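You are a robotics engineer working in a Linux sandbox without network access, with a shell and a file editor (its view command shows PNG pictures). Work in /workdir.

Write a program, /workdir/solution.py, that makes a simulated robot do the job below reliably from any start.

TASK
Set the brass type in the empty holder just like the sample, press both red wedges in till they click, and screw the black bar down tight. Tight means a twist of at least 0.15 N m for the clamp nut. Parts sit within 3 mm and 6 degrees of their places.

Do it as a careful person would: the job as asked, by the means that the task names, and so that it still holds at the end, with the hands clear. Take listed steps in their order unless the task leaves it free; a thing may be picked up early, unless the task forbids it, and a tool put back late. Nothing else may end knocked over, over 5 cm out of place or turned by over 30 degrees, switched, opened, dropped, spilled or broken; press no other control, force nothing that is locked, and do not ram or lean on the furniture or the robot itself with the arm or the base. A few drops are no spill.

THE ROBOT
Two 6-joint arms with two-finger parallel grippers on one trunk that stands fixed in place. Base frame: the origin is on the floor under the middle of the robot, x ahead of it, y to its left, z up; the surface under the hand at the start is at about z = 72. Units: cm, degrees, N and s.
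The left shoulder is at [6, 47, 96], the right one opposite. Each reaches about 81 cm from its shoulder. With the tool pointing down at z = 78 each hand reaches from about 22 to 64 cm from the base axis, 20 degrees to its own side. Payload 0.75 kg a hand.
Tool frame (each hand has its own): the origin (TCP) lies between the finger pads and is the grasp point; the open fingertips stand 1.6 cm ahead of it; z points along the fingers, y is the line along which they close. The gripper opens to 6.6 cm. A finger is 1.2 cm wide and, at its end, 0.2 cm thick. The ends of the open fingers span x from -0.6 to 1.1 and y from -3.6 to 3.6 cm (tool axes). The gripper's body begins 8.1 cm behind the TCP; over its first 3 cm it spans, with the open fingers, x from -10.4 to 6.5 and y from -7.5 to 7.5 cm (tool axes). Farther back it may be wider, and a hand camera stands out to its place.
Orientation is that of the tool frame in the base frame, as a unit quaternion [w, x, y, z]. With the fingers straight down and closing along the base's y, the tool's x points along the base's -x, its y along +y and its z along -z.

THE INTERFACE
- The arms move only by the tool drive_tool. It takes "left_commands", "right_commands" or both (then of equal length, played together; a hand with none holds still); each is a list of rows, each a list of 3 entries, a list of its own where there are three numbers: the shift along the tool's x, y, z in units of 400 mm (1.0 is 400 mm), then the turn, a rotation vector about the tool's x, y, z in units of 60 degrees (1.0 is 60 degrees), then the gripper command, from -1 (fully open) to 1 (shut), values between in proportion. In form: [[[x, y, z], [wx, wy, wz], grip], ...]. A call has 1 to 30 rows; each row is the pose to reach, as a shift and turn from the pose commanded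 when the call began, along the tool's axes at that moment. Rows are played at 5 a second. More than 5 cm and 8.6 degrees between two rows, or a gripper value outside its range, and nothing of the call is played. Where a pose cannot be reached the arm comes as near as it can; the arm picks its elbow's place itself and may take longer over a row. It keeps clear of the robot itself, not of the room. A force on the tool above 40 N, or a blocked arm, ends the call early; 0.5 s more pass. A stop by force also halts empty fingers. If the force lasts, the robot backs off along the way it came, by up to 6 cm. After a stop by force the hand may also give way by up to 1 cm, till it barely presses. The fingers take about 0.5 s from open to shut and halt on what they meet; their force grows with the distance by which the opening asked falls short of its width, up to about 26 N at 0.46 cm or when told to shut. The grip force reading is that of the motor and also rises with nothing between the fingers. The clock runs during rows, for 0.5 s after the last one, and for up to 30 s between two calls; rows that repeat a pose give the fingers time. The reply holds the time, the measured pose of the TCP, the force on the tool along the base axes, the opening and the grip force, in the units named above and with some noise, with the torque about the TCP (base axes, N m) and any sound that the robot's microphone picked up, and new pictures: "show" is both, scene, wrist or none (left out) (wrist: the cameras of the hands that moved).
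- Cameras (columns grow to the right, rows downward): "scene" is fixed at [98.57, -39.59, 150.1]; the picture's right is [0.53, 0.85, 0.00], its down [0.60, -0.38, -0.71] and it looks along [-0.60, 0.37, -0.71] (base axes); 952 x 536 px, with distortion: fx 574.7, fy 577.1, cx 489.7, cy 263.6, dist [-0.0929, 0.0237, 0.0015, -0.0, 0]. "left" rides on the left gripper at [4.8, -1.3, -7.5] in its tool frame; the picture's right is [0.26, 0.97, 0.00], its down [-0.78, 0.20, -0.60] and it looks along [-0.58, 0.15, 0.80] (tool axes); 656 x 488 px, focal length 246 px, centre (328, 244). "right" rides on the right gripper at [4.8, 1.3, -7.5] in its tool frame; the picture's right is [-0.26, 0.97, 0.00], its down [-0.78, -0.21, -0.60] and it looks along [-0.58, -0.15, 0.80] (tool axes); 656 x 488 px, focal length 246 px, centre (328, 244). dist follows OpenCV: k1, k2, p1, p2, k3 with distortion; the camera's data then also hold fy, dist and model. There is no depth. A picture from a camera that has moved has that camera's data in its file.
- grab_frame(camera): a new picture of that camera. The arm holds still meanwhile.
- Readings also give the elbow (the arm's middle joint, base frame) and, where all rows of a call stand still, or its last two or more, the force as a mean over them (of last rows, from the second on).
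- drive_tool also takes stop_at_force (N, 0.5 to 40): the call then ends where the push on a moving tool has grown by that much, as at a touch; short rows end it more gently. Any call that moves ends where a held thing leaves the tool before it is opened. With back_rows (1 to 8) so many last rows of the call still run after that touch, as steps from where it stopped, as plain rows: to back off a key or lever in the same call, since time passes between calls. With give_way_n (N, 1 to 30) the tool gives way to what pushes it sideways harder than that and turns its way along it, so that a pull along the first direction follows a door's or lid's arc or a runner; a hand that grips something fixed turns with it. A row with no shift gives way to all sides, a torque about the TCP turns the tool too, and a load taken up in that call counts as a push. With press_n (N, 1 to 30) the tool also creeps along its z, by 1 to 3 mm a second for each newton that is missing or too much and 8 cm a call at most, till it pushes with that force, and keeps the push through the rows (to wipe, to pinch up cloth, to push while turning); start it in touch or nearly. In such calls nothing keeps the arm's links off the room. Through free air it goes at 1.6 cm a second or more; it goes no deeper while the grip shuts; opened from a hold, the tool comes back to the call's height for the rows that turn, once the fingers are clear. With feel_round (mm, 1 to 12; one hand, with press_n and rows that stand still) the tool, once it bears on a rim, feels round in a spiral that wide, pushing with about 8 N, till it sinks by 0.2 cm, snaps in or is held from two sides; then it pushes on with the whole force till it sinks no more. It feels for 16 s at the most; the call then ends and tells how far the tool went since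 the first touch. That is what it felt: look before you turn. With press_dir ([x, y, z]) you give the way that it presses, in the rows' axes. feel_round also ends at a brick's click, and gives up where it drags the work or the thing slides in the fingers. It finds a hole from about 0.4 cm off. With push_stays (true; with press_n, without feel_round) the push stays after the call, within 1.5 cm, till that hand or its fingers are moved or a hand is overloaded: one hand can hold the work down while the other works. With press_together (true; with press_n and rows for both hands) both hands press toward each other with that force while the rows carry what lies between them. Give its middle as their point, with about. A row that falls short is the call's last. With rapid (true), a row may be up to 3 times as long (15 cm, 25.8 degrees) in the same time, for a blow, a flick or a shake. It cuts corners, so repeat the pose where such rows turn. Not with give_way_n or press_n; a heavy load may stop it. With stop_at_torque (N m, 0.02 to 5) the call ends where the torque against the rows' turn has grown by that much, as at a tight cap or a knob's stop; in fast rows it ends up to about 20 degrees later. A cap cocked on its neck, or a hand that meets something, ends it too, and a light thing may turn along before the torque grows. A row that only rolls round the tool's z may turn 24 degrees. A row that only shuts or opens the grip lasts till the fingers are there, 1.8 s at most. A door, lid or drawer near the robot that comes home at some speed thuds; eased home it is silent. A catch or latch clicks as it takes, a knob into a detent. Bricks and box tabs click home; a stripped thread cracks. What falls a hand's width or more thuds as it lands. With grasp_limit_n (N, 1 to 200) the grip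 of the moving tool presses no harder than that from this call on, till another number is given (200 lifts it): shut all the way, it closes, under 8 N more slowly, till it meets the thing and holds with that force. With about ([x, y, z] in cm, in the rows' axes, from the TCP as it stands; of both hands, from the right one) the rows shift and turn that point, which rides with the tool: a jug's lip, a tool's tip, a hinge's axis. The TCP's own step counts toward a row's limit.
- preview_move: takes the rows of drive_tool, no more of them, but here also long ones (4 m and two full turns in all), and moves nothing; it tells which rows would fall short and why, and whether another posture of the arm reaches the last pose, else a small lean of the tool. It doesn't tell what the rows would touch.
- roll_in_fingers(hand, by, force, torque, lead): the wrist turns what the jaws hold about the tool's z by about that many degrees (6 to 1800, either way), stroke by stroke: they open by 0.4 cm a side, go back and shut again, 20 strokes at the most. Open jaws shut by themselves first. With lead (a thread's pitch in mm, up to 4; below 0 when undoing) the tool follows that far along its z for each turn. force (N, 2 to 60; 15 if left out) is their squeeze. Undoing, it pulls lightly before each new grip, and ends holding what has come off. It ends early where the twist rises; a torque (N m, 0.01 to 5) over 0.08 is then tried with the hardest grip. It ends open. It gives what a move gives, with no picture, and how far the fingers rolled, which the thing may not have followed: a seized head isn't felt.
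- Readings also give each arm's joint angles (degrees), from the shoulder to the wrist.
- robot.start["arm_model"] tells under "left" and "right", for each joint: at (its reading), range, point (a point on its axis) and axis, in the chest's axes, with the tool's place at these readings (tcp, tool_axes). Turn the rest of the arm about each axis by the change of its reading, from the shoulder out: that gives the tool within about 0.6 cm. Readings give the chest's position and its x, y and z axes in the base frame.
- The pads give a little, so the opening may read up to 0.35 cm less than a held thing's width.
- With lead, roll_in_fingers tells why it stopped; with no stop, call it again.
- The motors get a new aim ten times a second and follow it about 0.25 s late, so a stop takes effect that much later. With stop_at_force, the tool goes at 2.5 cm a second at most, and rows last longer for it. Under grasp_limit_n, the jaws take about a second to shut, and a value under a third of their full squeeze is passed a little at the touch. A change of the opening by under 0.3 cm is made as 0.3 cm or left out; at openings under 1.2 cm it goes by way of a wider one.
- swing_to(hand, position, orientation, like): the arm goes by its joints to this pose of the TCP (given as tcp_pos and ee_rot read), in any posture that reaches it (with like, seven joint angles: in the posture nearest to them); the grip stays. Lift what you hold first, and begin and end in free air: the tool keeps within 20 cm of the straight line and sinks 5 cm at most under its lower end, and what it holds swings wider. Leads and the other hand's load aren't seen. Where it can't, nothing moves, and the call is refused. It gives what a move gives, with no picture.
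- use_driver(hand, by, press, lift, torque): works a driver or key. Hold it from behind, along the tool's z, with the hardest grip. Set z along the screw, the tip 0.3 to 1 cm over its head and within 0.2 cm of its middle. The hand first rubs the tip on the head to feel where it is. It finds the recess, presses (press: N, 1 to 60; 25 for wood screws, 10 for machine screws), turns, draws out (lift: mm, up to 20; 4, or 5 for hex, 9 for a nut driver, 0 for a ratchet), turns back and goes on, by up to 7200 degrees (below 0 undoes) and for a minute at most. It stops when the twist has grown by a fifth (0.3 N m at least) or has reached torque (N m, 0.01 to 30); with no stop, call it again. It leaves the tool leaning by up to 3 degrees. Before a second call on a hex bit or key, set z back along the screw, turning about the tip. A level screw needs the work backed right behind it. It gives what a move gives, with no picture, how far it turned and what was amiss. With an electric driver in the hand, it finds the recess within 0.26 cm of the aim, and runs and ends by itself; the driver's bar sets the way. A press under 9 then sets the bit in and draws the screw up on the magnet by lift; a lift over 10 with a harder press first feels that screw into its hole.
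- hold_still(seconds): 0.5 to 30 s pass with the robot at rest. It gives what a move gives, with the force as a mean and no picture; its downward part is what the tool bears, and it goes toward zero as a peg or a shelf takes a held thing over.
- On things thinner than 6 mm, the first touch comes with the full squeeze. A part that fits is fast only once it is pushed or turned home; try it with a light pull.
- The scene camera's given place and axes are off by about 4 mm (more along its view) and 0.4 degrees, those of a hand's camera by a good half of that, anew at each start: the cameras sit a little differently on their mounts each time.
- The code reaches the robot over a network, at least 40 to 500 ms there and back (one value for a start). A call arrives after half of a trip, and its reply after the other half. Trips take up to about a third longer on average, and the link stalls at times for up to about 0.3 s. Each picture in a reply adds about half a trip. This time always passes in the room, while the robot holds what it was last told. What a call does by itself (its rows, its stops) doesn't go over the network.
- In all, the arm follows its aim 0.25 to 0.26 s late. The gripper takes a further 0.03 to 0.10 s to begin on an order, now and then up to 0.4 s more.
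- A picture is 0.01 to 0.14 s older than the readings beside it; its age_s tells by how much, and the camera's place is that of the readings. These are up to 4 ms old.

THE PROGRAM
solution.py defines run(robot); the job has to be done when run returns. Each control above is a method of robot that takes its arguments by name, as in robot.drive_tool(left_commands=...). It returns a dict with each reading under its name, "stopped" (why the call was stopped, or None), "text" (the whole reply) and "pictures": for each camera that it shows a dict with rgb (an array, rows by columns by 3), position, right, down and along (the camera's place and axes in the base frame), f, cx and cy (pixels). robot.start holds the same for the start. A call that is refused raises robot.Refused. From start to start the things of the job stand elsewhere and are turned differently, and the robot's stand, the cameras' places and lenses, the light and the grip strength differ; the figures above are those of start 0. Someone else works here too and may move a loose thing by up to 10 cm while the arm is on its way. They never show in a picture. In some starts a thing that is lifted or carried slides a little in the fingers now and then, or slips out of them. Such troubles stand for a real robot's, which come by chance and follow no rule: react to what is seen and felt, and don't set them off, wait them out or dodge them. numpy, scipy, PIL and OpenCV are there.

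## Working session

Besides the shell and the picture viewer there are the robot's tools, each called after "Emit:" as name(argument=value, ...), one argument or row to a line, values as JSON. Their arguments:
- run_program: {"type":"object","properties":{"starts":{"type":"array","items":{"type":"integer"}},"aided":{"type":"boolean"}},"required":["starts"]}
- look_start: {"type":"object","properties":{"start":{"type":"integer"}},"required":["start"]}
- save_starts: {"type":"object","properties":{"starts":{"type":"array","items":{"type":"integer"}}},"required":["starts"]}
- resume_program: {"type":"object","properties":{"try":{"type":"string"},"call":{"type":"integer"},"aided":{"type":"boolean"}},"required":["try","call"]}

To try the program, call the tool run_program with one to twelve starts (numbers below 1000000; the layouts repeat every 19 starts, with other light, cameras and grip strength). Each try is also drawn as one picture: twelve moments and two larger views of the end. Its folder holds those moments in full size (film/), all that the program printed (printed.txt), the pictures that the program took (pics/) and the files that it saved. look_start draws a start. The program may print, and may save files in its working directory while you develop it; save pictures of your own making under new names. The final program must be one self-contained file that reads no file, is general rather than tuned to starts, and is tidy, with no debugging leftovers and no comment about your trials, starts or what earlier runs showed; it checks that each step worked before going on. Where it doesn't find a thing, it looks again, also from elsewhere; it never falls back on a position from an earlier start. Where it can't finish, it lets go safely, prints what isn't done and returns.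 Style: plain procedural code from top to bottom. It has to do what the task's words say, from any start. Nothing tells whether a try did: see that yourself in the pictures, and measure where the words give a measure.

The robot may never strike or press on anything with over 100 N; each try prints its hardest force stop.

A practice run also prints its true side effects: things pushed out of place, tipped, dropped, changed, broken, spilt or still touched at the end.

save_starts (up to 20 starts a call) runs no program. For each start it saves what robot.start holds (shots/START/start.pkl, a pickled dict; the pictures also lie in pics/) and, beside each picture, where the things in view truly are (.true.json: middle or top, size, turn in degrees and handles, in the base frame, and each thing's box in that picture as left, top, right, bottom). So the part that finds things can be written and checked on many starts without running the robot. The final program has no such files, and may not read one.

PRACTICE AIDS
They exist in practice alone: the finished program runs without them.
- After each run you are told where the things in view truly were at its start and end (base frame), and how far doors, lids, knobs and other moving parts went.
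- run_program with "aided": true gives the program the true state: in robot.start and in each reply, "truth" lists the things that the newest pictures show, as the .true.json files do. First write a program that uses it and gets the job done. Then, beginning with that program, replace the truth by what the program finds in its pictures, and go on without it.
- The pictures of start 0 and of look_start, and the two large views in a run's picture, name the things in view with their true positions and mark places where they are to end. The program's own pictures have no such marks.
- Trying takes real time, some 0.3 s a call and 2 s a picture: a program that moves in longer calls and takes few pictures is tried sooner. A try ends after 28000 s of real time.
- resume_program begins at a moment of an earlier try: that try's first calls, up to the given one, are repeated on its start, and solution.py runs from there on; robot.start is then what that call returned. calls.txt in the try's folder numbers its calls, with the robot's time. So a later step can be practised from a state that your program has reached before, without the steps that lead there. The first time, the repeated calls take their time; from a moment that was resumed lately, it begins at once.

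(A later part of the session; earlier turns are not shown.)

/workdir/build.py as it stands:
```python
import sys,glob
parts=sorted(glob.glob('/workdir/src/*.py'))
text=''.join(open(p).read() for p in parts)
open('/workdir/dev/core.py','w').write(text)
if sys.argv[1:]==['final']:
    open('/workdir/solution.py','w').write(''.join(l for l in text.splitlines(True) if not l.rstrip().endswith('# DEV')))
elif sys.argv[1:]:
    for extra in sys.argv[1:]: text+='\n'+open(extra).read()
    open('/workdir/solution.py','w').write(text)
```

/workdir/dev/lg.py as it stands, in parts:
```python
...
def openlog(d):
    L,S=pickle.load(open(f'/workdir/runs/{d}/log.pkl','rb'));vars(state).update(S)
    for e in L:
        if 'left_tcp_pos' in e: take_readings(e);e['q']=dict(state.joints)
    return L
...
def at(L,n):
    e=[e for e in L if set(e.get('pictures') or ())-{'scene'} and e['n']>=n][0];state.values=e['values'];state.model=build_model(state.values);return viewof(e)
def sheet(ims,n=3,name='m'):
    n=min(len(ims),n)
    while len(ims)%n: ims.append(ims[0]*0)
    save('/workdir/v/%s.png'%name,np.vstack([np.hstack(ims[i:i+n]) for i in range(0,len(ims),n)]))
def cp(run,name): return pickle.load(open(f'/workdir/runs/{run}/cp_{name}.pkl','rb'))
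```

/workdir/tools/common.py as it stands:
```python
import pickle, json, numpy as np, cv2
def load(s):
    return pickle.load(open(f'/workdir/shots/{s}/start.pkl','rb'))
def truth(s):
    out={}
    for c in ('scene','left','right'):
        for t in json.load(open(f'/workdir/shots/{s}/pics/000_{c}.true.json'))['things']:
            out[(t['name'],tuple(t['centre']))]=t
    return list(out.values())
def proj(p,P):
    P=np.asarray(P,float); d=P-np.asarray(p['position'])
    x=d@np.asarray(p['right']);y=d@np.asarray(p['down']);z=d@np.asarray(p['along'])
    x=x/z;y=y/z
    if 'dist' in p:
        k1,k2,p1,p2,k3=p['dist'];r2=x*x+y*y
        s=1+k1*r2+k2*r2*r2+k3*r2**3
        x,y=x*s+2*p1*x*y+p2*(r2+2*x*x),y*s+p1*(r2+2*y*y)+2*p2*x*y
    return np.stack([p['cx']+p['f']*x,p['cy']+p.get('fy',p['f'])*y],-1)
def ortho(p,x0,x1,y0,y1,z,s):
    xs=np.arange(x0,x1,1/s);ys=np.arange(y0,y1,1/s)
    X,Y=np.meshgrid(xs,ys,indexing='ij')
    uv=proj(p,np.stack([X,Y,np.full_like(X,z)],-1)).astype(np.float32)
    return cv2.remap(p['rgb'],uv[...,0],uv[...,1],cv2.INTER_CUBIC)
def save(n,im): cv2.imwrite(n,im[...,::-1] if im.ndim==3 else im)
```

```bash
cd /workdir; cat src/70*
```

```text
# ---------------------------------------------------------------- taking and putting down

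DENSITY = {"wedge": .001, "nut": .006, "bar": .006}
PLAY = 1.3


def weight_of(kind):
    return sum(np.prod(np.subtract(high, low)) for low, high in SOLIDS[kind]) * DENSITY.get(kind, .007)


@functools.cache
def grasps(kind):
    """Ways to hold a part: tool poses in its frame, the widths between the jaws and what each costs."""
    if kind in ("nut", "bar"):
        width, height = (2 * NUT_RADIUS, .65) if kind == "nut" else (2 * KNOB_RADIUS, 1.6)
        jaws = [(turn(2, yaw), width) for yaw in range(0, 180, 15)]
        spots, tilts = [(0, 0, height + z) for z in (0, .15)], np.arange(-45, 46, 7.5)
    elif kind == "wedge":
        jaws = [(np.eye(4), 2 * WEDGE_HALF), (turn(2, 90), WIDTH[kind]), (turn(0, 90), WEDGE_TOP)]
        spots, tilts = [(x, 0, 1.3 + z) for x, z in ((0, 0), (-.25, 0), (.25, 0), (0, -.3), (0, .3))], np.arange(0, 360, 7.5)
    else:
        slant = np.degrees(np.arctan2(WIDTH[kind], 2 * BODY_HALF))
        jaws = [(np.eye(4), 2 * BODY_HALF), (turn(2, 90), WIDTH[kind])]
        jaws += [(turn(2, side * slant), size((WIDTH[kind], 2 * BODY_HALF))) for side in (-1, 1)]
        spots = [(x, 0, 1.6 + z) for x, z in ((0, 0), (0, .5), (-.35, .25), (.35, .25), (-.45, .7), (.45, .7))]
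        tilts = np.arange(0, 360, 7.5)
    ways = [(frame(spot) @ axes @ turn(1, 180 + tilt) @ turn(2, flip) @ frame(-TIP), width, size(np.subtract(spot, spots[0])))
            for (axes, width), spot, tilt, flip in itertools.product(jaws, spots, tilts, (0, 180))]
    tools, widths, costs = map(np.array, zip(*ways))
    if kind in GLYPHS:
        corners, tips = abs(tools[:, :2, 1]).max(1) < .95, (tools @ frame(TIP))[:, :3, 3]
        past = (tips[:, :2] * tools[:, :2, 2]).sum(1)
        kept = ~corners | ((tools[:, 2, 2] < -.55) & (past > -.01) & (past < .3))
        tools, widths, costs = tools[kept], widths[kept], (costs + 2.5 * corners)[kept]
    return Record(tool=tools, held=tools, width=widths, cost=costs)


def rough_grasps(part, count=9000):
    """Askew and shallow grasps, to get a part out of a tight place. The jaws then square the part up."""
    ways, uniform = grasps(part.kind), state.random.uniform
    chosen = state.random.choice(np.flatnonzero((part.pose @ ways.tool)[:, 2, 2] < -.6), count)
    tips = part.pose @ ways.tool[chosen] @ frame(TIP)
    top = carry(part.pose, part_corners(part.kind))[:, 2].max()
    level = abs(tips[:, 2, 1]) < .3
    lift, lean, yaw = uniform(0, 1, count) * (top - .35 - tips[:, 2, 3]), uniform(-20, 20, count), uniform(-15, 15, count)
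    held = shift(z=lift) @ tips
    askew = nudged(held, np.c_[np.zeros((count, 3)), tips[:, :3, 0] * lean[:, None] + np.outer(yaw, (0, 0, 1))])
    tool, held = ((inverse(part.pose) @ poses @ frame(-TIP))[level] for poses in (askew, held))
    return Record(tool=tool, held=held, width=ways.width[chosen][level],
                  cost=(ways.cost[chosen] + lift + (lean / 20)**2 + (yaw / 15)**2)[level])


def pose_costs(hand, tools, openings, boxes, least=.12):
    """What it costs a hand to work at each tool pose; infinite where it cannot."""
    shape, tools = tools.shape[:-2], tools.reshape(-1, 4, 4)
    openings, costs = np.broadcast_to(openings, shape).ravel(), np.full(len(tools), np.inf)
    chosen = np.flatnonzero(tools[:, 2, 2] < -.6)
    joints, raised = joints_for(hand, tools[chosen]), joints_for(hand, shift(z=5.) @ tools[chosen])
    room = np.minimum(joint_room(joints), joint_room(raised) + 2)
    good = (room > 3) & (abs(joints - raised).max(1) < 40)
    chosen, joints, room = chosen[good], joints[good], room[good]
    costs[chosen] = 6 / room + 2 * (1 + tools[chosen, 2, 2]) + (35 - joints[:, 2]).clip(0) / 20 + (25 - joints[:, 4]).clip(0) / 20
    for opening in np.unique(openings[chosen]):
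        some = chosen[openings[chosen] == opening]
        space = clearance(tools[some], hand_points(opening), boxes, .8)
        costs[some] += np.where(space > least, 6 * (.8 - space)**2, np.inf)
    return costs.reshape(shape)


def cheapest(costs, count):
    order = np.argsort(costs)[:count]
    return order[np.isfinite(costs[order])]


def free_spots(part, count):
    """Places on bare table, well away from other things and within reach of both arms if possible."""
    spots = grid(-13, 5, -16, 40, 0, 1).reshape(-1, 3)
    bare = cv2.blur(table_texture(state.scene)[1], (5 * MAP_SCALE,) * 2)
    bare = sample(bare, (spots[None, :, 1::-1] - MAP[0, 0, 1::-1]) * MAP_SCALE)[0]
    space = np.full(len(spots), 6.)
    for pose, half in obstacles(part):
        space = np.minimum(space, size((abs((spots + (0, 0, 1) - pose[:3, 3]) @ pose[:3, :3]) - half).clip(0)))
    reach = np.max([size(spots[:, :2] - state.model.arms[hand].shoulder[:2, 3]) for hand in HANDS], 0)
    scores = np.where((space > 3) & (bare > .5), space + 3 * bare - reach / 4 + 100, 0)
    chosen = []
    while len(chosen) < count and scores.max() > 0:
        chosen.append(spots[scores.argmax()])
        scores[size(spots - chosen[-1]) < 5] = 0
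    return chosen


def resting_places(part):
    """Poses in which a part may be put down on the table: upright, or also lying if it is not upright now."""
    rests = resting_poses(part.kind)[:1 if part.pose[2, 2] > .7 else 5]
    return np.array([frame(spot) @ turn(2, yaw) @ rest for spot in free_spots(part, 4)
                     for yaw in range(0, 360, 15) for rest in rests]).reshape(-1, 4, 4)


def taking_costs(part, ways, play=PLAY, boxes=None, least=.12):
    boxes = obstacles(part) if boxes is None else boxes
    return np.array([ways.cost + pose_costs(hand, part.pose @ ways.tool, ways.width + play, boxes, least) for hand in HANDS])


def plan_grasp(part, goal_costs, direct=True):
    """Chooses a hand and a grasp. Where none serves the goal too, it also gives a pose to put the part down in."""
    ways, boxes, play = grasps(part.kind), obstacles(part), PLAY
    take, finish = taking_costs(part, ways), np.array([goal_costs(hand, ways.tool, ways.width) for hand in HANDS])
    h, way = np.unravel_index((take + finish).argmin(), take.shape)
    best = Record(cost=(take + finish)[h, way] if direct else np.inf, hand=HANDS[h], grasp=ways.tool[way],
                  held=ways.tool[way], width=ways.width[way], play=play, stop=None)
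    if best.cost < 9:
        return best
    stops = resting_places(part)

    def at_stops(hand, options, some):
        return pose_costs(hand, stops[:, None] @ options.held[some], options.width[some] + PLAY, boxes) + options.cost[some]

    onward = np.full(len(stops), np.inf)
    for hand, last in zip(HANDS, finish):
        some = cheapest(last + ways.cost + 3 * (ways.cost > .45), 40)
        onward = np.minimum(onward, (at_stops(hand, ways, some) + last[some]).min(1, initial=np.inf))
    if part.pose[2, 2] < .7:
        between = np.hstack([at_stops(hand, ways, np.flatnonzero(ways.cost == 0)) for hand in HANDS])
        for _ in range(2):
            onward = np.minimum(onward, 3 + (between + (between + onward[:, None]).min(0, initial=np.inf)).min(1))
    for rough in (False, True):
        if rough:
            ways, play = rough_grasps(part), .9
            take = taking_costs(part, ways, play, least=-.05) + 4
        for hand, first in zip(HANDS, take):
            some = cheapest(first, 30) if rough else np.union1d(cheapest(first, 30), cheapest(first + 99 * (ways.cost > 0), 60))
            costs = at_stops(hand, ways, some) + first[some] + onward[:, None] + 3
            if costs.min(initial=np.inf) < best.cost:
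                stop, way = np.unravel_index(costs.argmin(), costs.shape)
                best = Record(cost=costs.min(), hand=hand, grasp=ways.tool[some[way]], held=ways.held[some[way]],
                              width=ways.width[some[way]], play=play, stop=stops[stop])
        if take.min() < 3.5 and np.isfinite(best.cost):
            break
    return best


def hover(hand, tool):
    """Brings the hand over a pose, at the height for travel."""
    height = max(TRAVEL_HEIGHT - carry(tool, riding_points(hand))[:, 2].min(), .5)
    joints = joints_for(hand, shift(z=height) @ tool)
    if joint_room(joints) < -1:
        raise Trouble("a pose is out of reach")
    travel(hand, joints)


def fit_in_hand(view, kind, tool, grasp):
    """The best of several fits round the grasp that is expected: a score, and the part's pose."""
    view = Record(**{**vars(view), "hidden": cv2.erode(view.hidden, np.ones((13, 13)))})
    tip, best = tool @ frame(TIP), (-1, None)
    spread, doubt = {"bar": ([.12, .08, .1, 1.5, 4, 1], .1), "nut": ([.15, .1, .1, .5, 1, .5], .15),
                     "wedge": ([.15, .1, .08, .3, .3, .3], .3)}.get(kind, ([.2, .12, .15, 1, .7, 1], .12))
    slides = [(x, z, 0) for x, z in ((0, 0), (-.2, 0), (.2, 0), (0, .4), (-.45, 0), (.45, 0), (0, -.4), (-.4, .6), (.4, .6), (0, 1))]
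    swings = [(x, z, swing) for swing in (-8, 8, -16, 16, -26, 26) for x, z, _ in slides[:4]]
    for tried, (x, z, swing) in enumerate(slides + swings):
        start = tip @ shift(x, 0, z) @ turn(1, swing) @ frame(-TIP) @ inverse(grasp)
        pose, share, misfit = fit_part([view], kind, start, spread, tip, reaches=(5, 3, 2), silhouette=CONTRAST if kind == "wedge" else None)
        slid = gap(tip, pose @ grasp @ frame(TIP))
        score = share * (1 - misfit) - doubt * (size(slid[:3]) + bool(swing) * (kind != "bar")) - .003 * size(slid[3:])
        best = max(best, (score, pose), key=lambda fit: fit[0])
        if tried >= 2 and best[0] > .7:
            break
    return best


def see_in_hand(part, over_holder=False):
    """Finds out how a part now sits between the fingers. Over the holder, the grasp takes up the arm's error too."""
    hand = part.hand
    view = snap(hand)
    score, part.pose = fit_in_hand(view, part.kind, tool_now(hand), part.grasp)
    say('in hand', part.kind, score, state.opening[hand], gap(frame(TIP), inverse(tool_now(hand)) @ part.pose @ part.grasp @ frame(TIP)))  # DEV
    if score < .25 or state.opening[hand] < part.width - .6:
        raise Trouble("the " + part.kind + " is not in the hand as it should be")
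    if over_holder:
        seen = inverse(view.pose) @ part.pose
        sight_holder(view, part.pose[:3, 3])
        part.pose = view.pose @ seen
    part.grasp = inverse(part.pose) @ tool_now(hand)


def sight_costs(hand, tools):
    """What it costs that the hand's camera looks at the fingertips aslant and not from straight above."""
    ray = tools[..., :3, :3] @ (TIP - MOUNT[hand][:3, 3])
    return 15 * (1 + ray[..., 2] / size(ray))


def take(part, plan):
    """Picks a part up, after a last look from just above. Tells whether it still lay where it was."""
    hand = plan.hand
    say('plan', part.kind, hand, float(plan.cost), gap(np.eye(4), part.pose), 'tilt', np.degrees(np.arccos(-(part.pose @ plan.grasp)[2, 2])), 'w', plan.width, plan.stop is not None and gap(np.eye(4), plan.stop))  # DEV
    state.asked[hand] = FULL_OPENING
    hover(hand, part.pose @ plan.grasp)
    view = snap(hand)
    pose, share, _ = fit_part([view], part.kind, part.pose, ON_TABLE * [1, 1, 4, 2, 2, part.kind != "nut"],
                              others=obstacles(part), reaches=(12, 8, 5, 3, 2))
    just_found = not beside_holder(part) or state.last_seen is not None and size(middle(part) - state.last_seen) < .4
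    if share < .55 and not just_found:
        say('not there', share)  # DEV
        forget(part)
        take_stock(view)
        survey(state.last_seen)
        return False
    part.pose, state.last_seen = pose if share > .55 else part.pose, None
    tool = part.pose @ plan.grasp
    state.asked[hand] = plan.width + plan.play
    move(hand, [shift(z=tool_now(hand)[2, 3] - tool[2, 3] - .3) @ tool, tool])
    settle(hand, tool)
    set_jaws(hand, 0, 4)
    if abs(state.opening[hand] - plan.width + .15) > .4:
        set_jaws(hand, plan.width + plan.play)
        forget(part)
        raise Trouble("the fingers missed the " + part.kind)
    off = carry(inverse(tool) @ tool_now(hand), TIP) - TIP
    part.grasp, part.hand, part.width = plan.held @ shift(off[0], 0, off[2]), hand, plan.width
    state.load[hand] = weight_of(part.kind)
    rise(hand)
    return True


def let_go(part, play=PLAY):
    hand = part.hand
    part.pose = tool_now(hand) @ inverse(part.grasp)
    part.hand, state.load[hand] = None, 0.
    set_jaws(hand, part.width + play)


def put_down(part, pose, checked=True):
    hand = part.hand
    hover(hand, pose @ part.grasp)
    if checked:
        see_in_hand(part)
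    move(hand, [shift(z=.8) @ pose @ part.grasp, shift(z=-.25) @ pose @ part.grasp], 6.)
    let_go(part)
    part.pose, part.up = shift(*part.pose[:2, 3] - pose[:2, 3]) @ pose, pose[:3, 2] * size(part.up)
    rise(hand)


def loose_parts(kind):
    """The parts of a kind that are not yet in place; only those in the holder if there are any."""
    parts = [part for part in state.parts if part.kind == kind and not part.placed]
    return [part for part in parts if carry(part.pose, part_corners(kind))[:, 2].min() > .7] or parts


def fetch(kind, goal_costs):
    """Gets a loose part of a kind into a hand, held in a way that suits its goal."""
    looks = 0
    survey()
    for _ in range(16):
        unclear = [part for part in loose_parts(kind) if kind == "wedge" and size(part.up) < .3 and looks < 8]
        if unclear and beside_holder(unclear[0]):
            take_stock(look(middle(unclear[0])[None], np.ones(1), 16)[0])
            survey(middle(unclear[0]))
            looks += 1
            continue
        plans = [(plan_grasp(part, goal_costs, direct=not unclear), part) for part in loose_parts(kind)]
        plan, part = min(plans, key=lambda pair: pair[0].cost)
        if not np.isfinite(plan.cost):
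            raise Trouble("no hand can get at the " + kind)
        if take(part, plan):
            if plan.stop is None:
                return part
            put_down(part, plan.stop)
    raise Trouble("the " + kind + " could not be picked up")


def inspect(part, hand, seats, play, mishaps):
    """Tells whether a part has one of its proper poses in the holder, within a play, and notes its pose.

    The hand that is over it looks first. In doubt, it is looked at from two more sides.
    """
    set_jaws(hand, FULL_OPENING, 2)
    views = [snap(hand)]
    sight_holder(views[0], part.pose[:3, 3])
    for enough in (.6, .55, .4):
        seated, astray = (best_fit(views[-2:], part.kind, guesses, spread, obstacles(part))
                          for guesses, spread in ((seats, play), (mishaps, ANYHOW)))
        say('inspected', part.kind, seated[0], gap(seats[0], seated[1])[:3], astray[0], gap(seats[0], astray[1]).round(1))  # DEV
        if seated[0] > max(enough, astray[0] - .1):
            part.pose = seated[1]
            return True
        if len(views) < 3:
            views.append(look_closely(middle(part) + (0, 0, 1), views[1:], obstacles(part)))
    part.pose = astray[1]
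    if astray[0] < .45:
        forget(part)
    return False


def forget(part):
    """Drops a part from the list, so that it is sought anew."""
    state.parts = [other for other in state.parts if other is not part]
    state.last_seen, state.last_pose = middle(part), part.pose


def free_hands():
    """Puts down whatever a hand still holds, and lifts both hands clear."""
    for hand in HANDS:
        part = held_by(hand)
        set_jaws(hand, state.asked[hand] if part else max(state.asked[hand], state.opening[hand] + .6))
        if part:
            part.pose = tool_now(hand) @ inverse(part.grasp)
        if part and state.opening[hand] < part.width - .8:
            forget(part)
            state.load[hand] = 0.
        rise(hand)
        if held_by(hand):
            stops = resting_places(part)
            costs = pose_costs(hand, stops @ part.grasp, part.width + PLAY, obstacles(), 0.)
            if not np.isfinite(costs).any():
                raise Trouble("there is no place to put the " + part.kind + " down")
            put_down(part, stops[costs.argmin()], checked=False)


FINGER_TURNS = np.array([turn(2, azimuth) @ turn(1, 180 - tilt) @ turn(2, roll) for azimuth in range(0, 360, 15)
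                         for tilt in np.arange(0, 53, 7.5) for roll in range(0, 360, 15)])


def choose_finger(tools, costs_for):
    """The hand and the pose, out of many, that serve best to push a part with the shut fingertips."""
    costs = np.array([costs_for(hand) + (abs(state.joints[hand] - PARKED).max() < 8) * .3
                      + abs(np.nan_to_num(joints_for(hand, tools)) - state.joints[hand]).max(1) / 600 for hand in HANDS])
    if not np.isfinite(costs).any():
        return None, None
    hand, way = np.unravel_index(costs.argmin(), costs.shape)
    say('finger', HANDS[hand], float(costs.min()), 'tilt', np.degrees(np.arccos(-tools[way, 2, 2])), joints_for(HANDS[hand], tools[way]))  # DEV
    return HANDS[hand], tools[way]


def poke_pose(part, point):
    """A hand, and a pose in which its shut fingertips bear on a point of a part from above."""
    tools = FINGER_TURNS.copy()
    tips = np.vstack([finger_corners(0, side)[0] for side in (-1, 1)]) @ np.swapaxes(tools[:, :3, :3], 1, 2)
    bearing = np.exp(-tips[..., 2:] / .15)
    tools[:, :3, 3] = point - np.c_[((tips * bearing).sum(1) / bearing.sum(1))[:, :2], tips[..., 2].min(1)]
    return choose_finger(tools, lambda hand: pose_costs(hand, tools, 0., obstacles(part), 0.)
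                         + (np.nan_to_num(joints_for(hand, tools)[:, 1]) - 61).clip(0))


def shove_pose(part, azimuth, length):
    """A hand, and a pose in which its shut fingertips bear low on a part's side, to push it a length along."""
    course = frame(part.pose[:3, 3]) @ turn(2, azimuth)
    low, high = (bound(carry(inverse(course) @ part.pose, part_corners(part.kind)[-8:]), 0) for bound in (np.min, np.max))
    tools = course @ shift(low[0], 0, 1) @ FINGER_TURNS @ frame(-TIP)
    turns = FINGER_TURNS[np.max([joint_room(joints_for(hand, tools)) for hand in HANDS], 0) > -3]
    spots = frame(grid(0, 0, .45 - high[1], high[1] - .45, 0, (high[1] - .45) / 1.01)[:, 0])
    tools = (shift(z=np.arange(.5, 1.5, .3))[:, None, None] @ spots[:, None] @ turns @ frame(-TIP)).reshape(-1, 4, 4)
    points = np.vstack([np.linspace(*finger_corners(0, side)[:2], 30)[:20, 2:].reshape(-1, 3) for side in (-1, 1)])
    x, y, z = np.moveaxis(np.float32(points @ np.swapaxes(tools[:, :3, :3], 1, 2) + tools[:, None, :3, 3]), -1, 0)
    x = np.where((abs(y) < high[1] + .1) & (z < high[2] + .15), x, -9)
    bearing = np.exp((x - x.max(1, keepdims=True)) / .05)
    side, height = ((values * bearing).sum(1) / bearing.sum(1) for values in (y, z))
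    costs = 4 * (height - .6).clip(0) + abs(side) + 2 * (x.max(1) - x[:, [0, 1, 40, 41]].max(1))
    chosen = cheapest(np.where(height < 1.7, costs, np.inf), 9000)
    tools = course @ shift(low[0] - x.max(1)[chosen]) @ tools[chosen]
    before, after = (course @ shift(step) @ inverse(course) @ tools for step in (-.4, length + .1))
    say('shove options', len(chosen))  # DEV
    state.debug = height[chosen], side[chosen], tools  # DEV
    return choose_finger(tools, lambda hand: costs[chosen] + (
        pose_costs(hand, before, 0., obstacles(part), .05) + pose_costs(hand, after, 0., obstacles(part), .05)) / 2)


def reach_finger(hand, part, tool):
    """Brings shut fingertips to just above a pose. Gives what makes up for the arm's error there."""
    state.asked[hand] = FULL_OPENING
    hover(hand, tool)
    view = snap(hand)
    sight_holder(view, part.pose[:3, 3])
    error = tool_now(hand) @ state.model.arms[hand].mount @ inverse(view.pose)
    set_jaws(hand, 0.)
    move(hand, [error @ shift(z=2.) @ tool, error @ shift(z=.5) @ tool], 6.)
    return error


def press(part, point, forces, drag=(0, 0, 0)):
    """Presses down on a point of a part with one force after another, and steers it aside by a drag.

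    Gives the hand, and whether there was a click.
    """
    hand, tool = poke_pose(part, point)
    if not hand:
        raise Trouble("no finger can get at the " + part.kind)
    tool = reach_finger(hand, part, tool) @ tool
    settle(hand, shift(z=.3) @ tool, (.1, .1, .3))
    state.heard, push, clicked = "", np.zeros(3), False
    for force in forces:
        push[2] = -force
        move(hand, [tool], 6., [push], rest=2)
        miss = carry(tool, TIP) + drag - carry(tool_now(hand), TIP)
        say('press', force, -miss, push[:2], state.joints[hand][1], state.heard)  # DEV
        clicked = "snap" in state.heard or "click" in state.heard
        if clicked or miss[2] > 1:
            break
        push = (push + 7 * miss).clip(-7, 7)
    move(hand, [shift(z=.5) @ tool_now(hand)], 3.)
    rise(hand)
    return hand, clicked


def shove(part, azimuth, length, force=1.):
    """Pushes a part that stands in the holder a length along. Gives the hand, if one could get at it."""
    hand, tool = shove_pose(part, azimuth, length)
    if hand:
        way = turn(2, azimuth)[:3, 0]
        tool = reach_finger(hand, part, frame(-.4 * way) @ tool) @ tool
        move(hand, [frame(-.4 * way) @ tool], 6.)
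        move(hand, [frame(length * way) @ tool] * 2, 2.5, [.7 * way, force * way], rest=2)
        say('shoved', gap(frame(length * way) @ tool @ frame(TIP), tool_now(hand) @ frame(TIP))[:3])  # DEV
        move(hand, [frame(max(length - .5, -.4) * way) @ shift(z=.2) @ tool])
        part.pose = frame(length * way) @ part.pose
        rise(hand)
    return hand
```

```bash
cd /workdir; cat src/80* src/90* src/95*; cat dev/harness.py
```

```text
# ---------------------------------------------------------------- the rows of type

def read_sample():
    """The places of all types in the holder, row by row, as the sample shows them."""
    points = carry(state.sample, np.vstack([grid(x, x, -7, 6, FLOOR + GLYPH_TOP, 1)[0] for x in (-ROW_X, ROW_X)]))
    x, y = state.sample[:2, 3]
    weights, letters = np.ones(len(points)), []
    for _ in range(8):
        view, shown = look(points, weights, 19)
        weights *= 1 - .7 * shown
        for find in spot_faces(view, list(GLYPHS), FLOOR, (x - 7, x + 7, y - 11, y + 11)):
            find.place = carry(inverse(state.sample), find.pose[:3, 3])
            same = [old for old in letters if size(old.place - find.place) < 1.2]
            if abs(abs(find.place[0]) - ROW_X) < 1.2 and all(old.match < find.match for old in same):
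                letters = [old for old in letters if size(old.place - find.place) >= 1.2] + [find]
        slots, whole = [], True
        for row_x in (ROW_X, -ROW_X):
            row = sorted((find for find in letters if find.place[0] * row_x > 0), key=lambda find: find.place[1])
            widths = np.array([WIDTH[find.kind] for find in row])
            places = np.cumsum(widths) - widths / 2 - CHANNEL_END
            whole &= abs(2 * CHANNEL_END - widths.sum() - WIDTH["wedge"]) < .6 and all(find.match > .8 for find in row)
            whole = whole and np.ptp(places - [find.place[1] for find in row]) < .45
            slots += [Record(kind=find.kind, x=row_x, y=place, part=None,
                             yaw=90 * np.sign((inverse(state.sample) @ find.pose)[1, 0])) for find, place in zip(row, places)]
        if whole:
            return slots
    raise Trouble("the sample could not be read")


def leaning(slot, lean, y, inward=0., lift=0., yaw=None):
    """A type's pose in its channel, tipped over one edge of its foot, which lies by the wall."""
    side = np.sign(lean) or 1
    edge = shift(slot.x + side * (CHANNEL_HALF - .06 - FOOT_TOP * np.sin(np.radians(abs(lean))) - inward), y, FLOOR + lift)
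    return edge @ turn(1, lean) @ shift(-side * FOOT_HALF) @ turn(2, slot.yaw if yaw is None else yaw)


def slim_obstacles(x):
    """The obstacles, with the types in one row shortened: fingers may brush along these."""
    return [(pose, half - (0, .2 * (abs(pose[0, 3] - x) < .5 and pose[2, 3] > RIM), 0)) for pose, half in obstacles()]


def row_slack(x):
    """How far the last type in a row stands short of its place."""
    slots = [slot for slot in state.slots if slot.x == x and slot.part]
    return max(slots[-1].part.pose[1, 3] - slots[-1].y, 0) if slots else 0.


def ways_into_row(slot, hand, tools, widths):
    """Ways to bring a type into its row, and what each costs with each grasp.

    Held across the row, a type is slid home in the hand. Otherwise it is let go short of its place.
    """
    boxes, across, along = obstacles(), abs(tools[:, 1, 1]) > .95, abs(tools[:, 0, 1]) > .95
    free = slot.y + row_slack(slot.x)
    room = CHANNEL_END - .15 - free - WIDTH[slot.kind] / 2
    ways, costs = [], []
    for yaw, lean, ahead in itertools.product((slot.yaw, -slot.yaw)[:1 + (slot.kind == "flower")], (-16, -24, 16), (.6, 1.3)):
        start = free + min(ahead, room)
        entry = pose_costs(hand, leaning(slot, lean, start, .6, .3, yaw) @ tools, widths, boxes) + ahead
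        for rest, short in itertools.product(np.sign(lean) * np.array([0, 5, 9]), (0, start - slot.y)):
            some = np.flatnonzero(np.isfinite(entry) & (across | (short > 0)))
            last = leaning(slot, rest, slot.y + short, yaw=yaw) @ tools[some]
            cost = np.full(len(tools), np.inf)
            cost[some] = entry[some] / 2 + abs(rest) / 8 + 3 * (short > 0) + 5 * along[some] + (
                pose_costs(hand, last, widths[some] + .5, boxes, 0) if short else pose_costs(hand, last, widths[some], slim_obstacles(slot.x), 0)) / 2
            ways.append(Record(yaw=yaw, lean=lean, start=start, rest=rest, short=short))
            costs.append(cost)
    return ways, np.array(costs)


def choose_way(part, ways_for, first_pose):
    """Carries a part over the start of its best way, looks how it is held, and chooses the way anew."""
    ways, costs = ways_for(part.hand, part.grasp[None], np.array([part.width]))
    way = ways[costs.argmin()]
    hover(part.hand, first_pose(way) @ part.grasp)
    see_in_hand(part, over_holder=True)
    ways, costs = ways_for(part.hand, part.grasp[None], np.array([part.width]))
    say('way', costs.argmin(), way if isinstance(way, Record) else gap(np.eye(4), ways[costs.argmin()]), float(costs.min()))  # DEV
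    return ways[costs.argmin()] if np.isfinite(costs.min()) else way


def inspect_type(slot, part, hand):
    """Makes sure that a type stands flat in its channel, the right way round, and notes where."""
    y, yaw = part.pose[1, 3], 90 * np.sign(part.pose[1, 0])
    seats = [leaning(slot, 0, y + step, .06, yaw=yaw) for step in (0, .5, -.5, 1., 1.6)]
    mishaps = [leaning(slot, lean, y + step, .3, yaw=yaw) for lean in (-14, 14) for step in (0, .6)]
    mishaps += [seats[0] @ turn(2, 180)] * (part.kind not in ("flower", "S")) + [shift(x, 0, RIM - FLOOR) @ seats[0] for x in (-.4, .4)]
    part.placed = inspect(part, hand, seats, (.06, .4, .03, .5, .5, 1.2), mishaps)
    slot.part = part if part.placed else None
    if not part.placed:
        raise Trouble("the " + part.kind + " does not stand flat in its row")
    part.pose = leaning(slot, 0, part.pose[1, 3], yaw=yaw)


def set_type(slot):
    ways_for = functools.partial(ways_into_row, slot)
    if not slot.part:
        part = fetch(slot.kind, lambda *grasp: ways_for(*grasp)[1].min(0))
        hand = part.hand
        way = choose_way(part, ways_for, lambda way: leaning(slot, way.lean, way.start, .6, .35, way.yaw))
        side = np.sign(way.lean)
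        entry = leaning(slot, way.lean, way.start, .6, .35, way.yaw) @ part.grasp
        move(hand, [shift(z=2.) @ entry, entry])
        poses = [leaning(slot, way.lean, way.start, 0, .3, way.yaw), leaning(slot, way.lean, way.start, yaw=way.yaw),
                 leaning(slot, way.rest, way.start, yaw=way.yaw)]
        move(hand, [pose @ part.grasp for pose in poses], 4., [(2 * side, 0, 0), (2 * side, 0, -3), (side, 0, -3)])
        say('down', gap(poses[-1], tool_now(hand) @ inverse(part.grasp)), state.opening[hand], state.joints[hand][1])  # DEV
        last = leaning(slot, way.rest, slot.y + way.short, yaw=way.yaw)
        if not way.short:
            move(hand, [last @ part.grasp] * 2, 4., [(0, 0, 0), (0, -4, -1)], rest=2)
            say('slid', gap(last, tool_now(hand) @ inverse(part.grasp)))  # DEV
        move(hand, [tool_now(hand)], 4., [(0, 0, -.5) if way.short else (0, -1, -.5)], rest=0)
        let_go(part, .6 if way.short else PLAY)
        part.pose = leaning(slot, 0, part.pose[1, 3], yaw=way.yaw)
        rise(hand)
        inspect_type(slot, part, hand)
    for _ in range(2):
        if row_slack(slot.x) > .35:
            hand = shove(slot.part, -90, row_slack(slot.x), 2.)
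            if hand:
                inspect_type(slot, slot.part, hand)
    for other in state.slots:
        if other.part and other.x == slot.x:
            other.part.pose[1, 3] = min(other.part.pose[1, 3], other.y + row_slack(slot.x))


# ---------------------------------------------------------------- the wedges

WEDGE_Y = CHANNEL_END - .84


def ways_for_wedge(x, hand, tools, widths):
    """Poses in which a wedge, held across the row, is let go in its gap, and what each costs with each grasp."""
    boxes = obstacles() + [box(shift(x, WEDGE_Y - 1, FLOOR), (-1.5, -2, 1), (1.5, .15, BODY_TOP))]
    ways, costs, across = [], [], np.flatnonzero(abs(tools[:, 1, 1]) > .95)
    for yaw, lean in itertools.product((-90, 90), range(0, -31, -6)):
        ways.append(shift(x - WEDGE_HALF + lean / 200, WEDGE_Y, FLOOR + .2) @ turn(1, lean) @ shift(WEDGE_HALF) @ turn(2, yaw))
        costs.append(np.full(len(tools), np.inf))
        costs[-1][across] = abs(lean) / 6 + pose_costs(hand, ways[-1] @ tools[across], widths[across] + .4, boxes, 0)
    return ways, np.array(costs)


def set_wedge(x):
    """Packs a row with a wedge, stands the wedge in the gap behind it and presses it home."""
    ways_for = functools.partial(ways_for_wedge, x)
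    part = fetch("wedge", lambda *grasp: ways_for(*grasp)[1].min(0))
    hand, aside = part.hand, shift(y=.4 + row_slack(x), z=.8)
    way = choose_way(part, ways_for, lambda way: aside @ way)
    move(hand, [shift(z=2.) @ aside @ way @ part.grasp, aside @ way @ part.grasp])
    move(hand, [shift(y=-.2, z=.8) @ way @ part.grasp] * 2, 3., [(0, 0, 0), (0, -3, 0)], rest=2)
    say('packed', gap(way, tool_now(hand) @ inverse(part.grasp)))  # DEV
    touch = np.clip(gap(way, tool_now(hand) @ inverse(part.grasp))[1], -.3, .1)
    for back in (.15, .35, -.05, .5):
        tool = shift(y=touch + back) @ way @ part.grasp
        move(hand, [shift(z=.8) @ tool, tool], 3.)
        if gap(tool, tool_now(hand))[2] < .35:
            break
    settle(hand, tool, (.09, .2, .15), inverse(part.grasp)[:3, 3], tries=8)
    move(hand, [tool_now(hand)], 3., [(0, 0, -2)])
    say('lowered', back, gap(way, tool_now(hand) @ inverse(part.grasp)))  # DEV
    set_jaws(hand, part.width - .1, 2)
    let_go(part, .6)
    part.pose = seat = shift(x, WEDGE_Y, FLOOR) @ turn(2, 90 * np.sign(way[1, 0]))
    rise(hand)
    mishaps = [nudged(seat, (0, y, z, lean, 0, 0)) @ flip for flip in (np.eye(4), UPSIDE_DOWN)
               for y, z, lean in ((0, 0, 0), (.5, .6, 18), (.4, .6, 0), (-.2, .3, -18))]
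    for _ in range(2):
        top = carry(part.pose, (0, 0, WEDGE_TOP))
        hand, part.placed = press(part, top, (3, 7, 11, 15, 18, 20, 20, 22, 22, 25, 25, 28), ((x, WEDGE_Y, 0) - top) * (1, 1, 0))
        if part.placed or not inspect(part, hand, [seat], (.2, .1, .08, 2, 2, 2), mishaps):
            break
    if not part.placed:
        part.up = np.zeros(3)
        raise Trouble("the wedge did not click")
    part.pose = seat
    for slot in state.slots:
        if slot.x == x:
            slot.part.pose[1, 3] = slot.y


# ---------------------------------------------------------------- the bar and its nuts

BAR_SEAT, NUT_SEAT, THREAD_START, PITCH = RIM, RIM + BAR_TOP + .06, 3.48, .1
TIGHT = .2


def ways_onto_studs(kind, y, hand, tools, widths):
    """Poses of the bar or a nut on the tips of the studs, and what each costs with each grasp."""
    ways = shift(0, y, STUD_TOP) @ turn(2, np.arange(90, 450, 180 if kind == "bar" else 15))
    lowered = shift(z=-1.) @ ways[:, None] @ tools
    askew = 8 * abs(tools[:, 1, 1]) * (kind == "bar")
    return ways, pose_costs(hand, lowered, widths + .8, obstacles(), .05) + sight_costs(hand, lowered) + askew


def slip_onto_studs(kind, y):
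    """Brings the holes of the bar or a nut onto the studs, one after the other. Gives the part and that pose."""
    ways_for = functools.partial(ways_onto_studs, kind, y)
    part = fetch(kind, lambda *grasp: ways_for(*grasp)[1].min(0))
    hand, goal = part.hand, choose_way(part, ways_for, lambda way: way)
    holes = np.array([(-STUD_Y, 0, 0), (STUD_Y, 0, 0)] if kind == "bar" else [(0, 0, 0)])

    def holding(heights):
        return shift(z=heights.mean()) @ goal @ turn(1, np.degrees((heights[0] - heights[-1]) / (2 * STUD_Y))) @ part.grasp

    move(hand, [holding(np.array([.7]))], 6.)
    for _ in range(12):
        see_in_hand(part, over_holder=True)
        miss = carry(part.pose, holes) - carry(goal, holes)
        say('holes', *miss)  # DEV
        on = (miss[:, 2] < -.22) & (size(miss[:, :2]) < .3)
        if on.all():
            return part, goal
        heights, hole = np.where(on, -.55, .4), on.argmin()
        heights[hole] = .25
        move(hand, [holding(heights)], 4.)
        settle(hand, holding(heights), (.06, .06, .15), carry(inverse(part.grasp), holes[hole]), tries=6)
        heights[hole] = -.55
        move(hand, [holding(heights)], 3., rest=2)
    raise Trouble("the " + kind + " did not go onto the studs")


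def set_bar():
    part, goal = slip_onto_studs("bar", 0)
    hand = part.hand
    move(hand, [shift(z=-1.) @ goal @ part.grasp], 3.)
    ease(hand)
    let_go(part, .8)
    rise(hand)
    part.pose = seat = shift(z=BAR_SEAT - STUD_TOP) @ goal
    mishaps = [shift(z=z) @ seat @ turn(1, slope) for z, slope in ((.8, 0), (1.6, 0), (2.6, 0), (.8, -4), (.8, 4), (1.4, -7), (1.4, 7))]
    for _ in range(3):
        hand = look(grid(0, 0, -STUD_Y, STUD_Y, 3, 2)[0], np.ones(11), 18)[0].hand
        part.placed = inspect(part, hand, [seat], (.06, .06, .08, .3, .3, .3), mishaps)
        if part.placed or missing() or abs(part.pose[:2, 3]).max() > .4:
            break
        press(part, carry(part.pose, (8.5 * np.sign(part.pose[2, 0]), 0, BAR_TOP)), (4, 8))
    if not part.placed:
        raise Trouble("the bar does not lie on its seat")
    part.pose = seat


def plan_stroke(nut):
    """A hand, and its poses along the longest turn that it can give a nut whose underside is at z = 0."""
    best, boxes, y = (0, None, None), obstacles(nut), nut.pose[1, 3]
    for hand, tilt in itertools.product(HANDS, np.arange(-45, 46, 7.5)):
        tools = shift(0, y, .5) @ turn(2, -np.arange(0, 540, 7.5)) @ turn(1, 180 + tilt) @ frame(-TIP)
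        low, high = (shift(z=level) @ tools for level in (NUT_SEAT, STUD_TOP))
        costs = np.maximum(*(pose_costs(hand, poses, 2 * NUT_RADIUS + 1, boxes, 0.) for poses in (low, high)))
        costs[1:][abs(np.diff(joints_for(hand, low), axis=0)).max(1) > 20] = np.inf
        for first, count in itertools.product(range(48), range(4, 22)):
            score = count / (count + 12) / (1 + costs[first:first + count + 1].max() / 6)
            if score > best[0]:
                best = (score, hand, tools[first:first + count + 1])
    if not best[0]:
        raise Trouble("no hand can turn the nut")
    return best[1:]


def screw_nut(y):
    nut = next((part for part in state.parts if part.kind == "nut" and part.placed and part.pose[1, 3] == y), None)
    if not nut:
        nut, goal = slip_onto_studs("nut", y)
        hand = nut.hand
        move(hand, [shift(z=THREAD_START - STUD_TOP) @ goal @ nut.grasp] * 2, 3., [(0, 0, 0), (0, 0, -5)], rest=2)
        ease(hand)
        let_go(nut, .8)
        nut.placed, nut.pose = True, shift(0, y, THREAD_START)
        rise(hand)
    hand, stroke = plan_stroke(nut)
    say('stroke', hand, len(stroke), np.degrees(np.arccos(-stroke[0, 2, 2])))  # DEV
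    state.asked[hand] = FULL_OPENING
    hover(hand, shift(z=nut.pose[2, 3]) @ stroke[0])
    sight_holder(snap(hand), nut.pose[:3, 3])
    stops, turned = 0, 0.
    while stops < 2 and turned < 4500:
        tools = shift(z=nut.pose[2, 3]) @ stroke
        state.asked[hand] = 2 * NUT_RADIUS + 1
        reached = size(gap(tools, tool_now(hand))[:, 3:]).argmin()
        move(hand, list(tools[reached::-1]) if turned else [shift(z=2.) @ tools[0], tools[0]], 12.)
        settle(hand, tools[0], (.2, .2, .15))
        set_jaws(hand, 0)
        if abs(state.opening[hand] - 2 * NUT_RADIUS + .1) > .35:
            set_jaws(hand, 2 * NUT_RADIUS + 1)
            raise Trouble("the fingers missed the nut")
        angles = 7.5 * np.arange(len(tools))
        whole = move(hand, list(shift(z=-PITCH * angles[1:] / 360) @ tools[1:]), 12., stop_at_torque=TIGHT)
        angle = max(angles[size(gap(tools, tool_now(hand))[:, 3:]).argmin()], 1.)
        say('turned', angle, turned, whole, state.opening[hand], carry(tool_now(hand), TIP), felt(hand)[1])  # DEV
        turned, stops = turned + angle, 0 if whole else stops + 1 if angle < 50 else 1
        nut.pose[2, 3] = max(nut.pose[2, 3] - PITCH * angle / 360, NUT_SEAT)
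        set_jaws(hand, 2 * NUT_RADIUS + 1, 2)
    rise(hand)
    if stops < 2 or nut.pose[2, 3] > NUT_SEAT + .25:
        raise Trouble("the nut is not down tight")


# ---------------------------------------------------------------- the job

def get_bearings(robot):
    """Finds the holder and the sample, and takes the first measure of the arms' errors."""
    begin(robot)
    state.parts, state.slots, state.wanted = [], [], Counter()
    state.random, state.last_seen, state.last_pose = np.random.default_rng(0), None, np.eye(4)
    _, state.sample = spot_holder(state.scene, np.eye(4), True)
    state.sample_boxes = [box(state.sample, (-5.3, -12.6, 0), (5.3, 12.6, 1.9)),
                          box(state.sample, (-4.1, -11.8, 0), (4.1, 11.8, 4.6))]
    for hand in HANDS:
        reset_aim(hand)
        sight_camera(make_view(robot.start["pictures"][hand], hand), ((22, 0), (5, 0), (3, 3)))
    calibrate()


def find_everything():
    state.slots = state.slots or read_sample()
    state.wanted = Counter([slot.kind for slot in state.slots] + ["wedge", "wedge", "bar", "nut", "nut"])
    survey()


def make_room():
    """Moves parts away from the holder that the fingers could not get at once the rows are filled."""
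    rows = [solid for slot in state.slots for solid in part_boxes(slot.kind, leaning(slot, 0, slot.y))]

    def hemmed_in(part):
        if part.kind == "bar" or beside_holder(part) > 8:
            return False
        return taking_costs(part, grasps(part.kind), boxes=obstacles(part) + rows).min() > max(
            3, taking_costs(part, grasps(part.kind)).min().clip(None, 9) + .5)

    for _ in range(10):
        plans = [(plan_grasp(part, lambda hand, tools, widths: np.zeros(len(tools)), direct=False), part)
                 for part in state.parts if hemmed_in(part)]
        plan, part = min(plans, key=lambda pair: pair[0].cost, default=(None, None))
        if not plan or not np.isfinite(plan.cost):
            return
        if take(part, plan):
            put_down(part, plan.stop)


def attempt(step, *arguments):
    """Does a step; where it goes wrong, frees the hands, finds what was lost and tries again."""
    for tries_left in range(5, -1, -1):
        try:
            if tries_left < 5:
                free_hands()
                survey(state.last_seen)
            return step(*arguments)
        except (Trouble, state.robot.Refused) as trouble:
            say('TROUBLE', str(trouble)[:150])  # DEV
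            if not tries_left or "not to be found" in str(trouble):
                raise


def job_steps():
    yield "finding the parts", find_everything
    yield "making room", make_room
    for slot in state.slots:
        yield "setting the " + slot.kind, functools.partial(set_type, slot)
    for x in (ROW_X, -ROW_X):
        yield "pressing a wedge in", functools.partial(set_wedge, x)
    yield "laying the bar on", set_bar
    for y in (-STUD_Y, STUD_Y):
        yield "screwing a nut down", functools.partial(screw_nut, y)


def clear_hands():
    free_hands()
    for hand in HANDS:
        travel(hand, PARKED)


def run(robot):
    get_bearings(robot)
    steps = job_steps()
    for name, step in steps:
        try:
            attempt(step)
        except (Trouble, robot.Refused) as trouble:
            print(f"Not done: {name} ({trouble}), and what follows it:", ", ".join(name for name, _ in steps))
    try:
        attempt(clear_hands)
    except (Trouble, robot.Refused) as trouble:
        print(f"Not done: taking the hands clear ({trouble})")

# ================= dev harness
import pickle, time, traceback, os, sys
LOG = []
class Spy:
    def __init__(self, robot):
        self.r = robot; self.start = robot.start; self.Refused = robot.Refused; self.n = 0; self.tag = ''
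    def __getattr__(self, name):
        def call(**kw):
            r = getattr(self.r, name)(**kw); self.n += 1
            e = {k: v for k, v in r.items() if k != 'pictures'}
            e['pictures'] = {c: {k: (cv2.imencode('.png', v, [cv2.IMWRITE_PNG_COMPRESSION, 1])[1] if k == 'rgb' else v) for k, v in p.items()} for c, p in (r.get('pictures') or {}).items()}
            e.update(name=name, n=self.n, tag=self.tag, kw={k: v for k, v in kw.items() if not k.endswith('commands')},
                     moved=[k[:-9] for k in kw if k.endswith('commands')], rows=max([len(v) for k, v in kw.items() if k.endswith('commands')] + [0]),
                     aim0=dict(state.aim), values=state.values.copy(), load=dict(state.load), asked=dict(state.asked))
            if LOG: LOG[-1]['aim'] = dict(state.aim)
            LOG.append(e); return r
        return call
def say(*a):
    with open('say.txt', 'a') as f: print('%4d %6.1f' % (state.robot.n, state.reply['clock']), *[np.round(x, 2) if isinstance(x, (np.ndarray, float)) else x for x in a], file=f)
def dump():
    if LOG: LOG[-1]['aim'] = dict(state.aim)
    keep = {k: v for k, v in vars(state).items() if k not in ('robot',)}
    pickle.dump((LOG, keep), open('log.pkl', 'wb'))
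def checkpoint(name):
    keep = {k: v for k, v in vars(state).items() if k not in ('robot',)}
    pickle.dump(keep, open('cp_%s.pkl' % name, 'wb')); say('checkpoint', name)
def restore(robot, path):
    vars(state).update(pickle.load(open(path, 'rb'))); state.robot = robot; take_readings(robot.start)
job_run = run
def run(robot):
    np.set_printoptions(linewidth=200, suppress=True)
    try: main(Spy(robot))
    except Exception:
        print(traceback.format_exc()[-900:])
    finally: dump()
def truth_of(name):
    r = state.robot.grab_frame(camera='scene')
    return [(t['centre'], t['yaw'], t['tilt']) for t in r.get('truth', []) if name in t['name']]
def heard():
    t = state.reply['text']; return t[t.index('heard'):][:40].split('\n')[0] if 'heard' in t else ''
def rel(name):
    r = state.robot.grab_frame(camera='scene')
    return ' '.join('%s y%d t%d' % (t['centre'], t['yaw'], t['tilt']) for t in r.get('truth', []) if name in t['name'])
def felt(hand):
    r = state.reply; return np.array(r.get(hand + '_mean force', r[hand + '_ft_force'])), np.array(r[hand + '_wrist_torque'])
def whole(robot, first=0, last=99):
    """runs steps first..last with checkpoints"""
    for i, (name, step) in enumerate(job_steps()):
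        if first <= i <= last:
            checkpoint('s%d' % i); say('STEP', i, name); t0 = time.process_time()
            try: attempt(step)
            except (Trouble, robot.Refused) as t:
                print('FAILED', i, name, t); break
            say('cpu', time.process_time() - t0)
    checkpoint('end'); attempt(clear_hands); print('clock', state.reply['clock'])
```

```bash
cd /workdir; cat dev/lg.py | head -60; cat s.sh g.sh; for s in 0 6 16; do echo == $s; awk '/STEP 15/{p=1} p' runs/032_start$s/say.txt | grep -E "in hand|holes|TROUBLE|inspected" | cut -c1-170 | head -14; done
```

```text
import sys,pickle,time; sys.path[:0]=['/workdir/dev','/workdir/tools']
from core import *; import core
from common import save
np.set_printoptions(linewidth=200,suppress=True,precision=2)
def openlog(d):
    L,S=pickle.load(open(f'/workdir/runs/{d}/log.pkl','rb'));vars(state).update(S)
    for e in L:
        if 'left_tcp_pos' in e: take_readings(e);e['q']=dict(state.joints)
    return L
def viewof(e,h=None,model=True):
    h=h or [c for c in e['pictures'] if c!='scene'][0];p=dict(e['pictures'][h]);p['rgb']=cv2.imdecode(p['rgb'],1)
    if h=='scene':
        v=make_view(p);v.pose=state.model.scene;return v
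    take_readings(e);state.load=dict(e['load']);return make_view(p,h)
def overlay(v,kind,poses,c,half=50,k=4):
    x0,y0=np.clip(np.round(c).astype(int)-half,0,np.array(v.image.shape[1::-1])-2*half)
    im=cv2.resize(v.image[y0:y0+2*half,x0:x0+2*half],None,fx=k,fy=k,interpolation=cv2.INTER_CUBIC).clip(0,255).astype(np.uint8)
    for pose,col in zip(poses,[(0,255,0),(0,255,255),(255,255,0),(255,0,255)]):
        e=part_edges(kind,carry(inverse(pose),v.pose[:3,3]))
        for p in project(v,carry(pose,e[:,:3])): cv2.circle(im,tuple(((p-[x0,y0]+.5)*k).astype(int)),1,col,-1)
    return im
def at(L,n):
    e=[e for e in L if set(e.get('pictures') or ())-{'scene'} and e['n']>=n][0];state.values=e['values'];state.model=build_model(state.values);return viewof(e)
def sheet(ims,n=3,name='m'):
    n=min(len(ims),n)
    while len(ims)%n: ims.append(ims[0]*0)
    save('/workdir/v/%s.png'%name,np.vstack([np.hstack(ims[i:i+n]) for i in range(0,len(ims),n)]))
def cp(run,name): return pickle.load(open(f'/workdir/runs/{run}/cp_{name}.pkl','rb'))
#!/bin/bash
# s.sh [run] : the say log of the latest (or given) run
d=${1:-$(ls -d /workdir/runs/* | tail -1)}; [ -d "$d" ] || d=/workdir/runs/$1
sed 's/np.float64//g; s/namespace//g; s/  */ /g' $d/say.txt | cut -c1-170
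#!/bin/bash
# g.sh run from to [filter-out]
./s.sh $1 | awk -v a=$2 -v b=$3 '$1>=a && $1<=b' | grep -v "holder\|cpu\|checkpoint\|missing\|${4:-zzz}" | sed 's/\[ /[/g; s/ \]/]/g; s/\b0\././g; s/^ //; s/np.int64//g' | cut -d' ' -f1,3- | cut -c1-135 | head -${5:-45}
== 0
 364  700.0 in hand bar 0.63 1.56 [ 0.04  0.    0.01 -0.02 -0.79 -0.06]
 366  702.6 in hand bar 0.55 1.56 [ 0.01  0.01  0.02  0.07  0.89 -0.03]
 366  702.6 holes [-0.22  0.01  0.7 ] [-0.28  0.01  0.62]
 375  713.8 in hand bar 0.51 1.56 [ 0.   -0.    0.03  1.29 -2.65  1.3 ]
 375  713.8 holes [-0.03 -0.05 -0.26] [-0.34 -0.05  0.07]
 384  725.1 in hand bar 0.33 1.56 [-0.35  0.01  0.09 -0.33 -3.61  1.36]
 384  725.1 holes [-0.01  0.04 -0.55] [-0.49  0.05 -0.73]
 393  736.4 in hand bar 0.18 1.56 [ 0.27  0.14 -0.47 -0.55  0.09  0.04]
 393  736.4 TROUBLE the bar is not in the hand as it should be
 401  753.7 TROUBLE stopped in row 7 (right hand): the held thing left the tool; the commanded pose is now the measured one
 459  909.6 TROUBLE not to be found: bar
== 6
 295  601.3 in hand bar 0.59 1.53 [ 0.02  0.01  0.01 -0.48  0.83 -0.42]
 297  603.9 in hand bar 0.6 1.53 [ 0.    0.02 -0.02 -0.07  0.29  0.01]
 297  603.9 holes [-0.37  0.1   0.17] [-0.35  0.1   0.31]
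 306  615.3 in hand bar 0.54 1.53 [-0.02  0.03 -0.02 -0.41 -0.5  -0.41]
 306  615.3 holes [-0.07  0.06 -0.65] [-0.24  0.04  0.26]
 315  627.1 in hand bar 0.34 1.54 [ 0.16 -0.02 -0.44  0.1   1.31 -0.54]
 315  627.1 holes [-0.16 -0.11 -0.42] [-0.27 -0.11 -0.41]
 323  637.5 inspected bar 0.23 [-0.06 -0.07 -0.01] 0.77 [-0.2  0.   1.3  6.7 -0.3  0.5]
 325  640.7 inspected bar 0.23 [-0.06 -0.15  0.11] 0.71 [-0.2  0.   1.3  6.7 -0.4  0.5]
 328  652.7 inspected bar 0.13 [-0.03 -0.02  0.02] 0.59 [-0.1  0.   1.3  6.8 -0.2  0.5]
 344  680.3 inspected bar 0.16 [ 0.16 -0.    0.11] 0.7 [-0.1  0.   1.3  6.8  0.6  0.8]
 346  683.5 inspected bar 0.18 [ 0.16 -0.02  0.1 ] 0.72 [-0.1  0.   1.3  6.8  0.6  0.8]
 348  689.2 inspected bar 0.12 [-0.04 -0.02  0.19] 0.64 [-0.1  0.   1.3  6.7  0.4  0.8]
 362  710.9 inspected bar 0.3 [ 0.15 -0.06  0.05] 0.8 [-0.1  0.   1.3  6.7  0.4  0.6]
== 16
 467  921.0 in hand bar 0.21 1.54 [ 0.07  0.09  0.39 -0.25  0.25  1.23]
 467  921.0 TROUBLE the bar is not in the hand as it should be
 471  926.6 TROUBLE stopped in row 7 (right hand): the arm was blocked; the commanded pose is now the measured one
 491  956.6 in hand bar 0.23 1.54 [ 0.16  0.01 -0.42  0.66  7.57 -1.7 ]
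 491  956.6 TROUBLE the bar is not in the hand as it should be
 495  961.8 TROUBLE stopped in row 6 (right hand): the arm was blocked; the commanded pose is now the measured one
 512  986.2 in hand bar 0.63 1.54 [-0.03  0.01 -0.02  0.13  0.52 -0.52]
 514  988.8 in hand bar 0.5 1.54 [ 0.02  0.   -0.    0.17 -0.74  0.1 ]
 514  988.8 holes [-0.26 -0.32  0.24] [-0.22 -0.32  0.35]
 523  999.6 in hand bar 0.54 1.54 [ 0.03 -0.01  0.03  1.7   5.95 -0.49]
 523  999.6 holes [-0.05 -0.27 -0.13] [ 0.24 -0.27 -0.08]
 523  999.6 TROUBLE a pose is out of reach
 539 1023.8 in hand bar 0.59 1.54 [-0.02  0.01 -0.05  0.35  0.64 -0.55]
 541 1026.3 in hand bar 0.64 1.54 [ 0.03  0.    0.03  0.15 -0.68  0.08]
```

```bash
cd /workdir; python build.py; cat > dev/t50.py <<'E'
from lg import *
ims=[]
for run,ns in (('032_start6',(297,306,315)),('032_start0',(375,))):
    L=openlog(run);S=cp(run,'s15')
    for n in ns:
        v=at(L,n);ims.append(v.image.clip(0,255).astype(np.uint8))
sheet(ims,2)
E
cd dev; python t50.py
```

```text
(no output)
```

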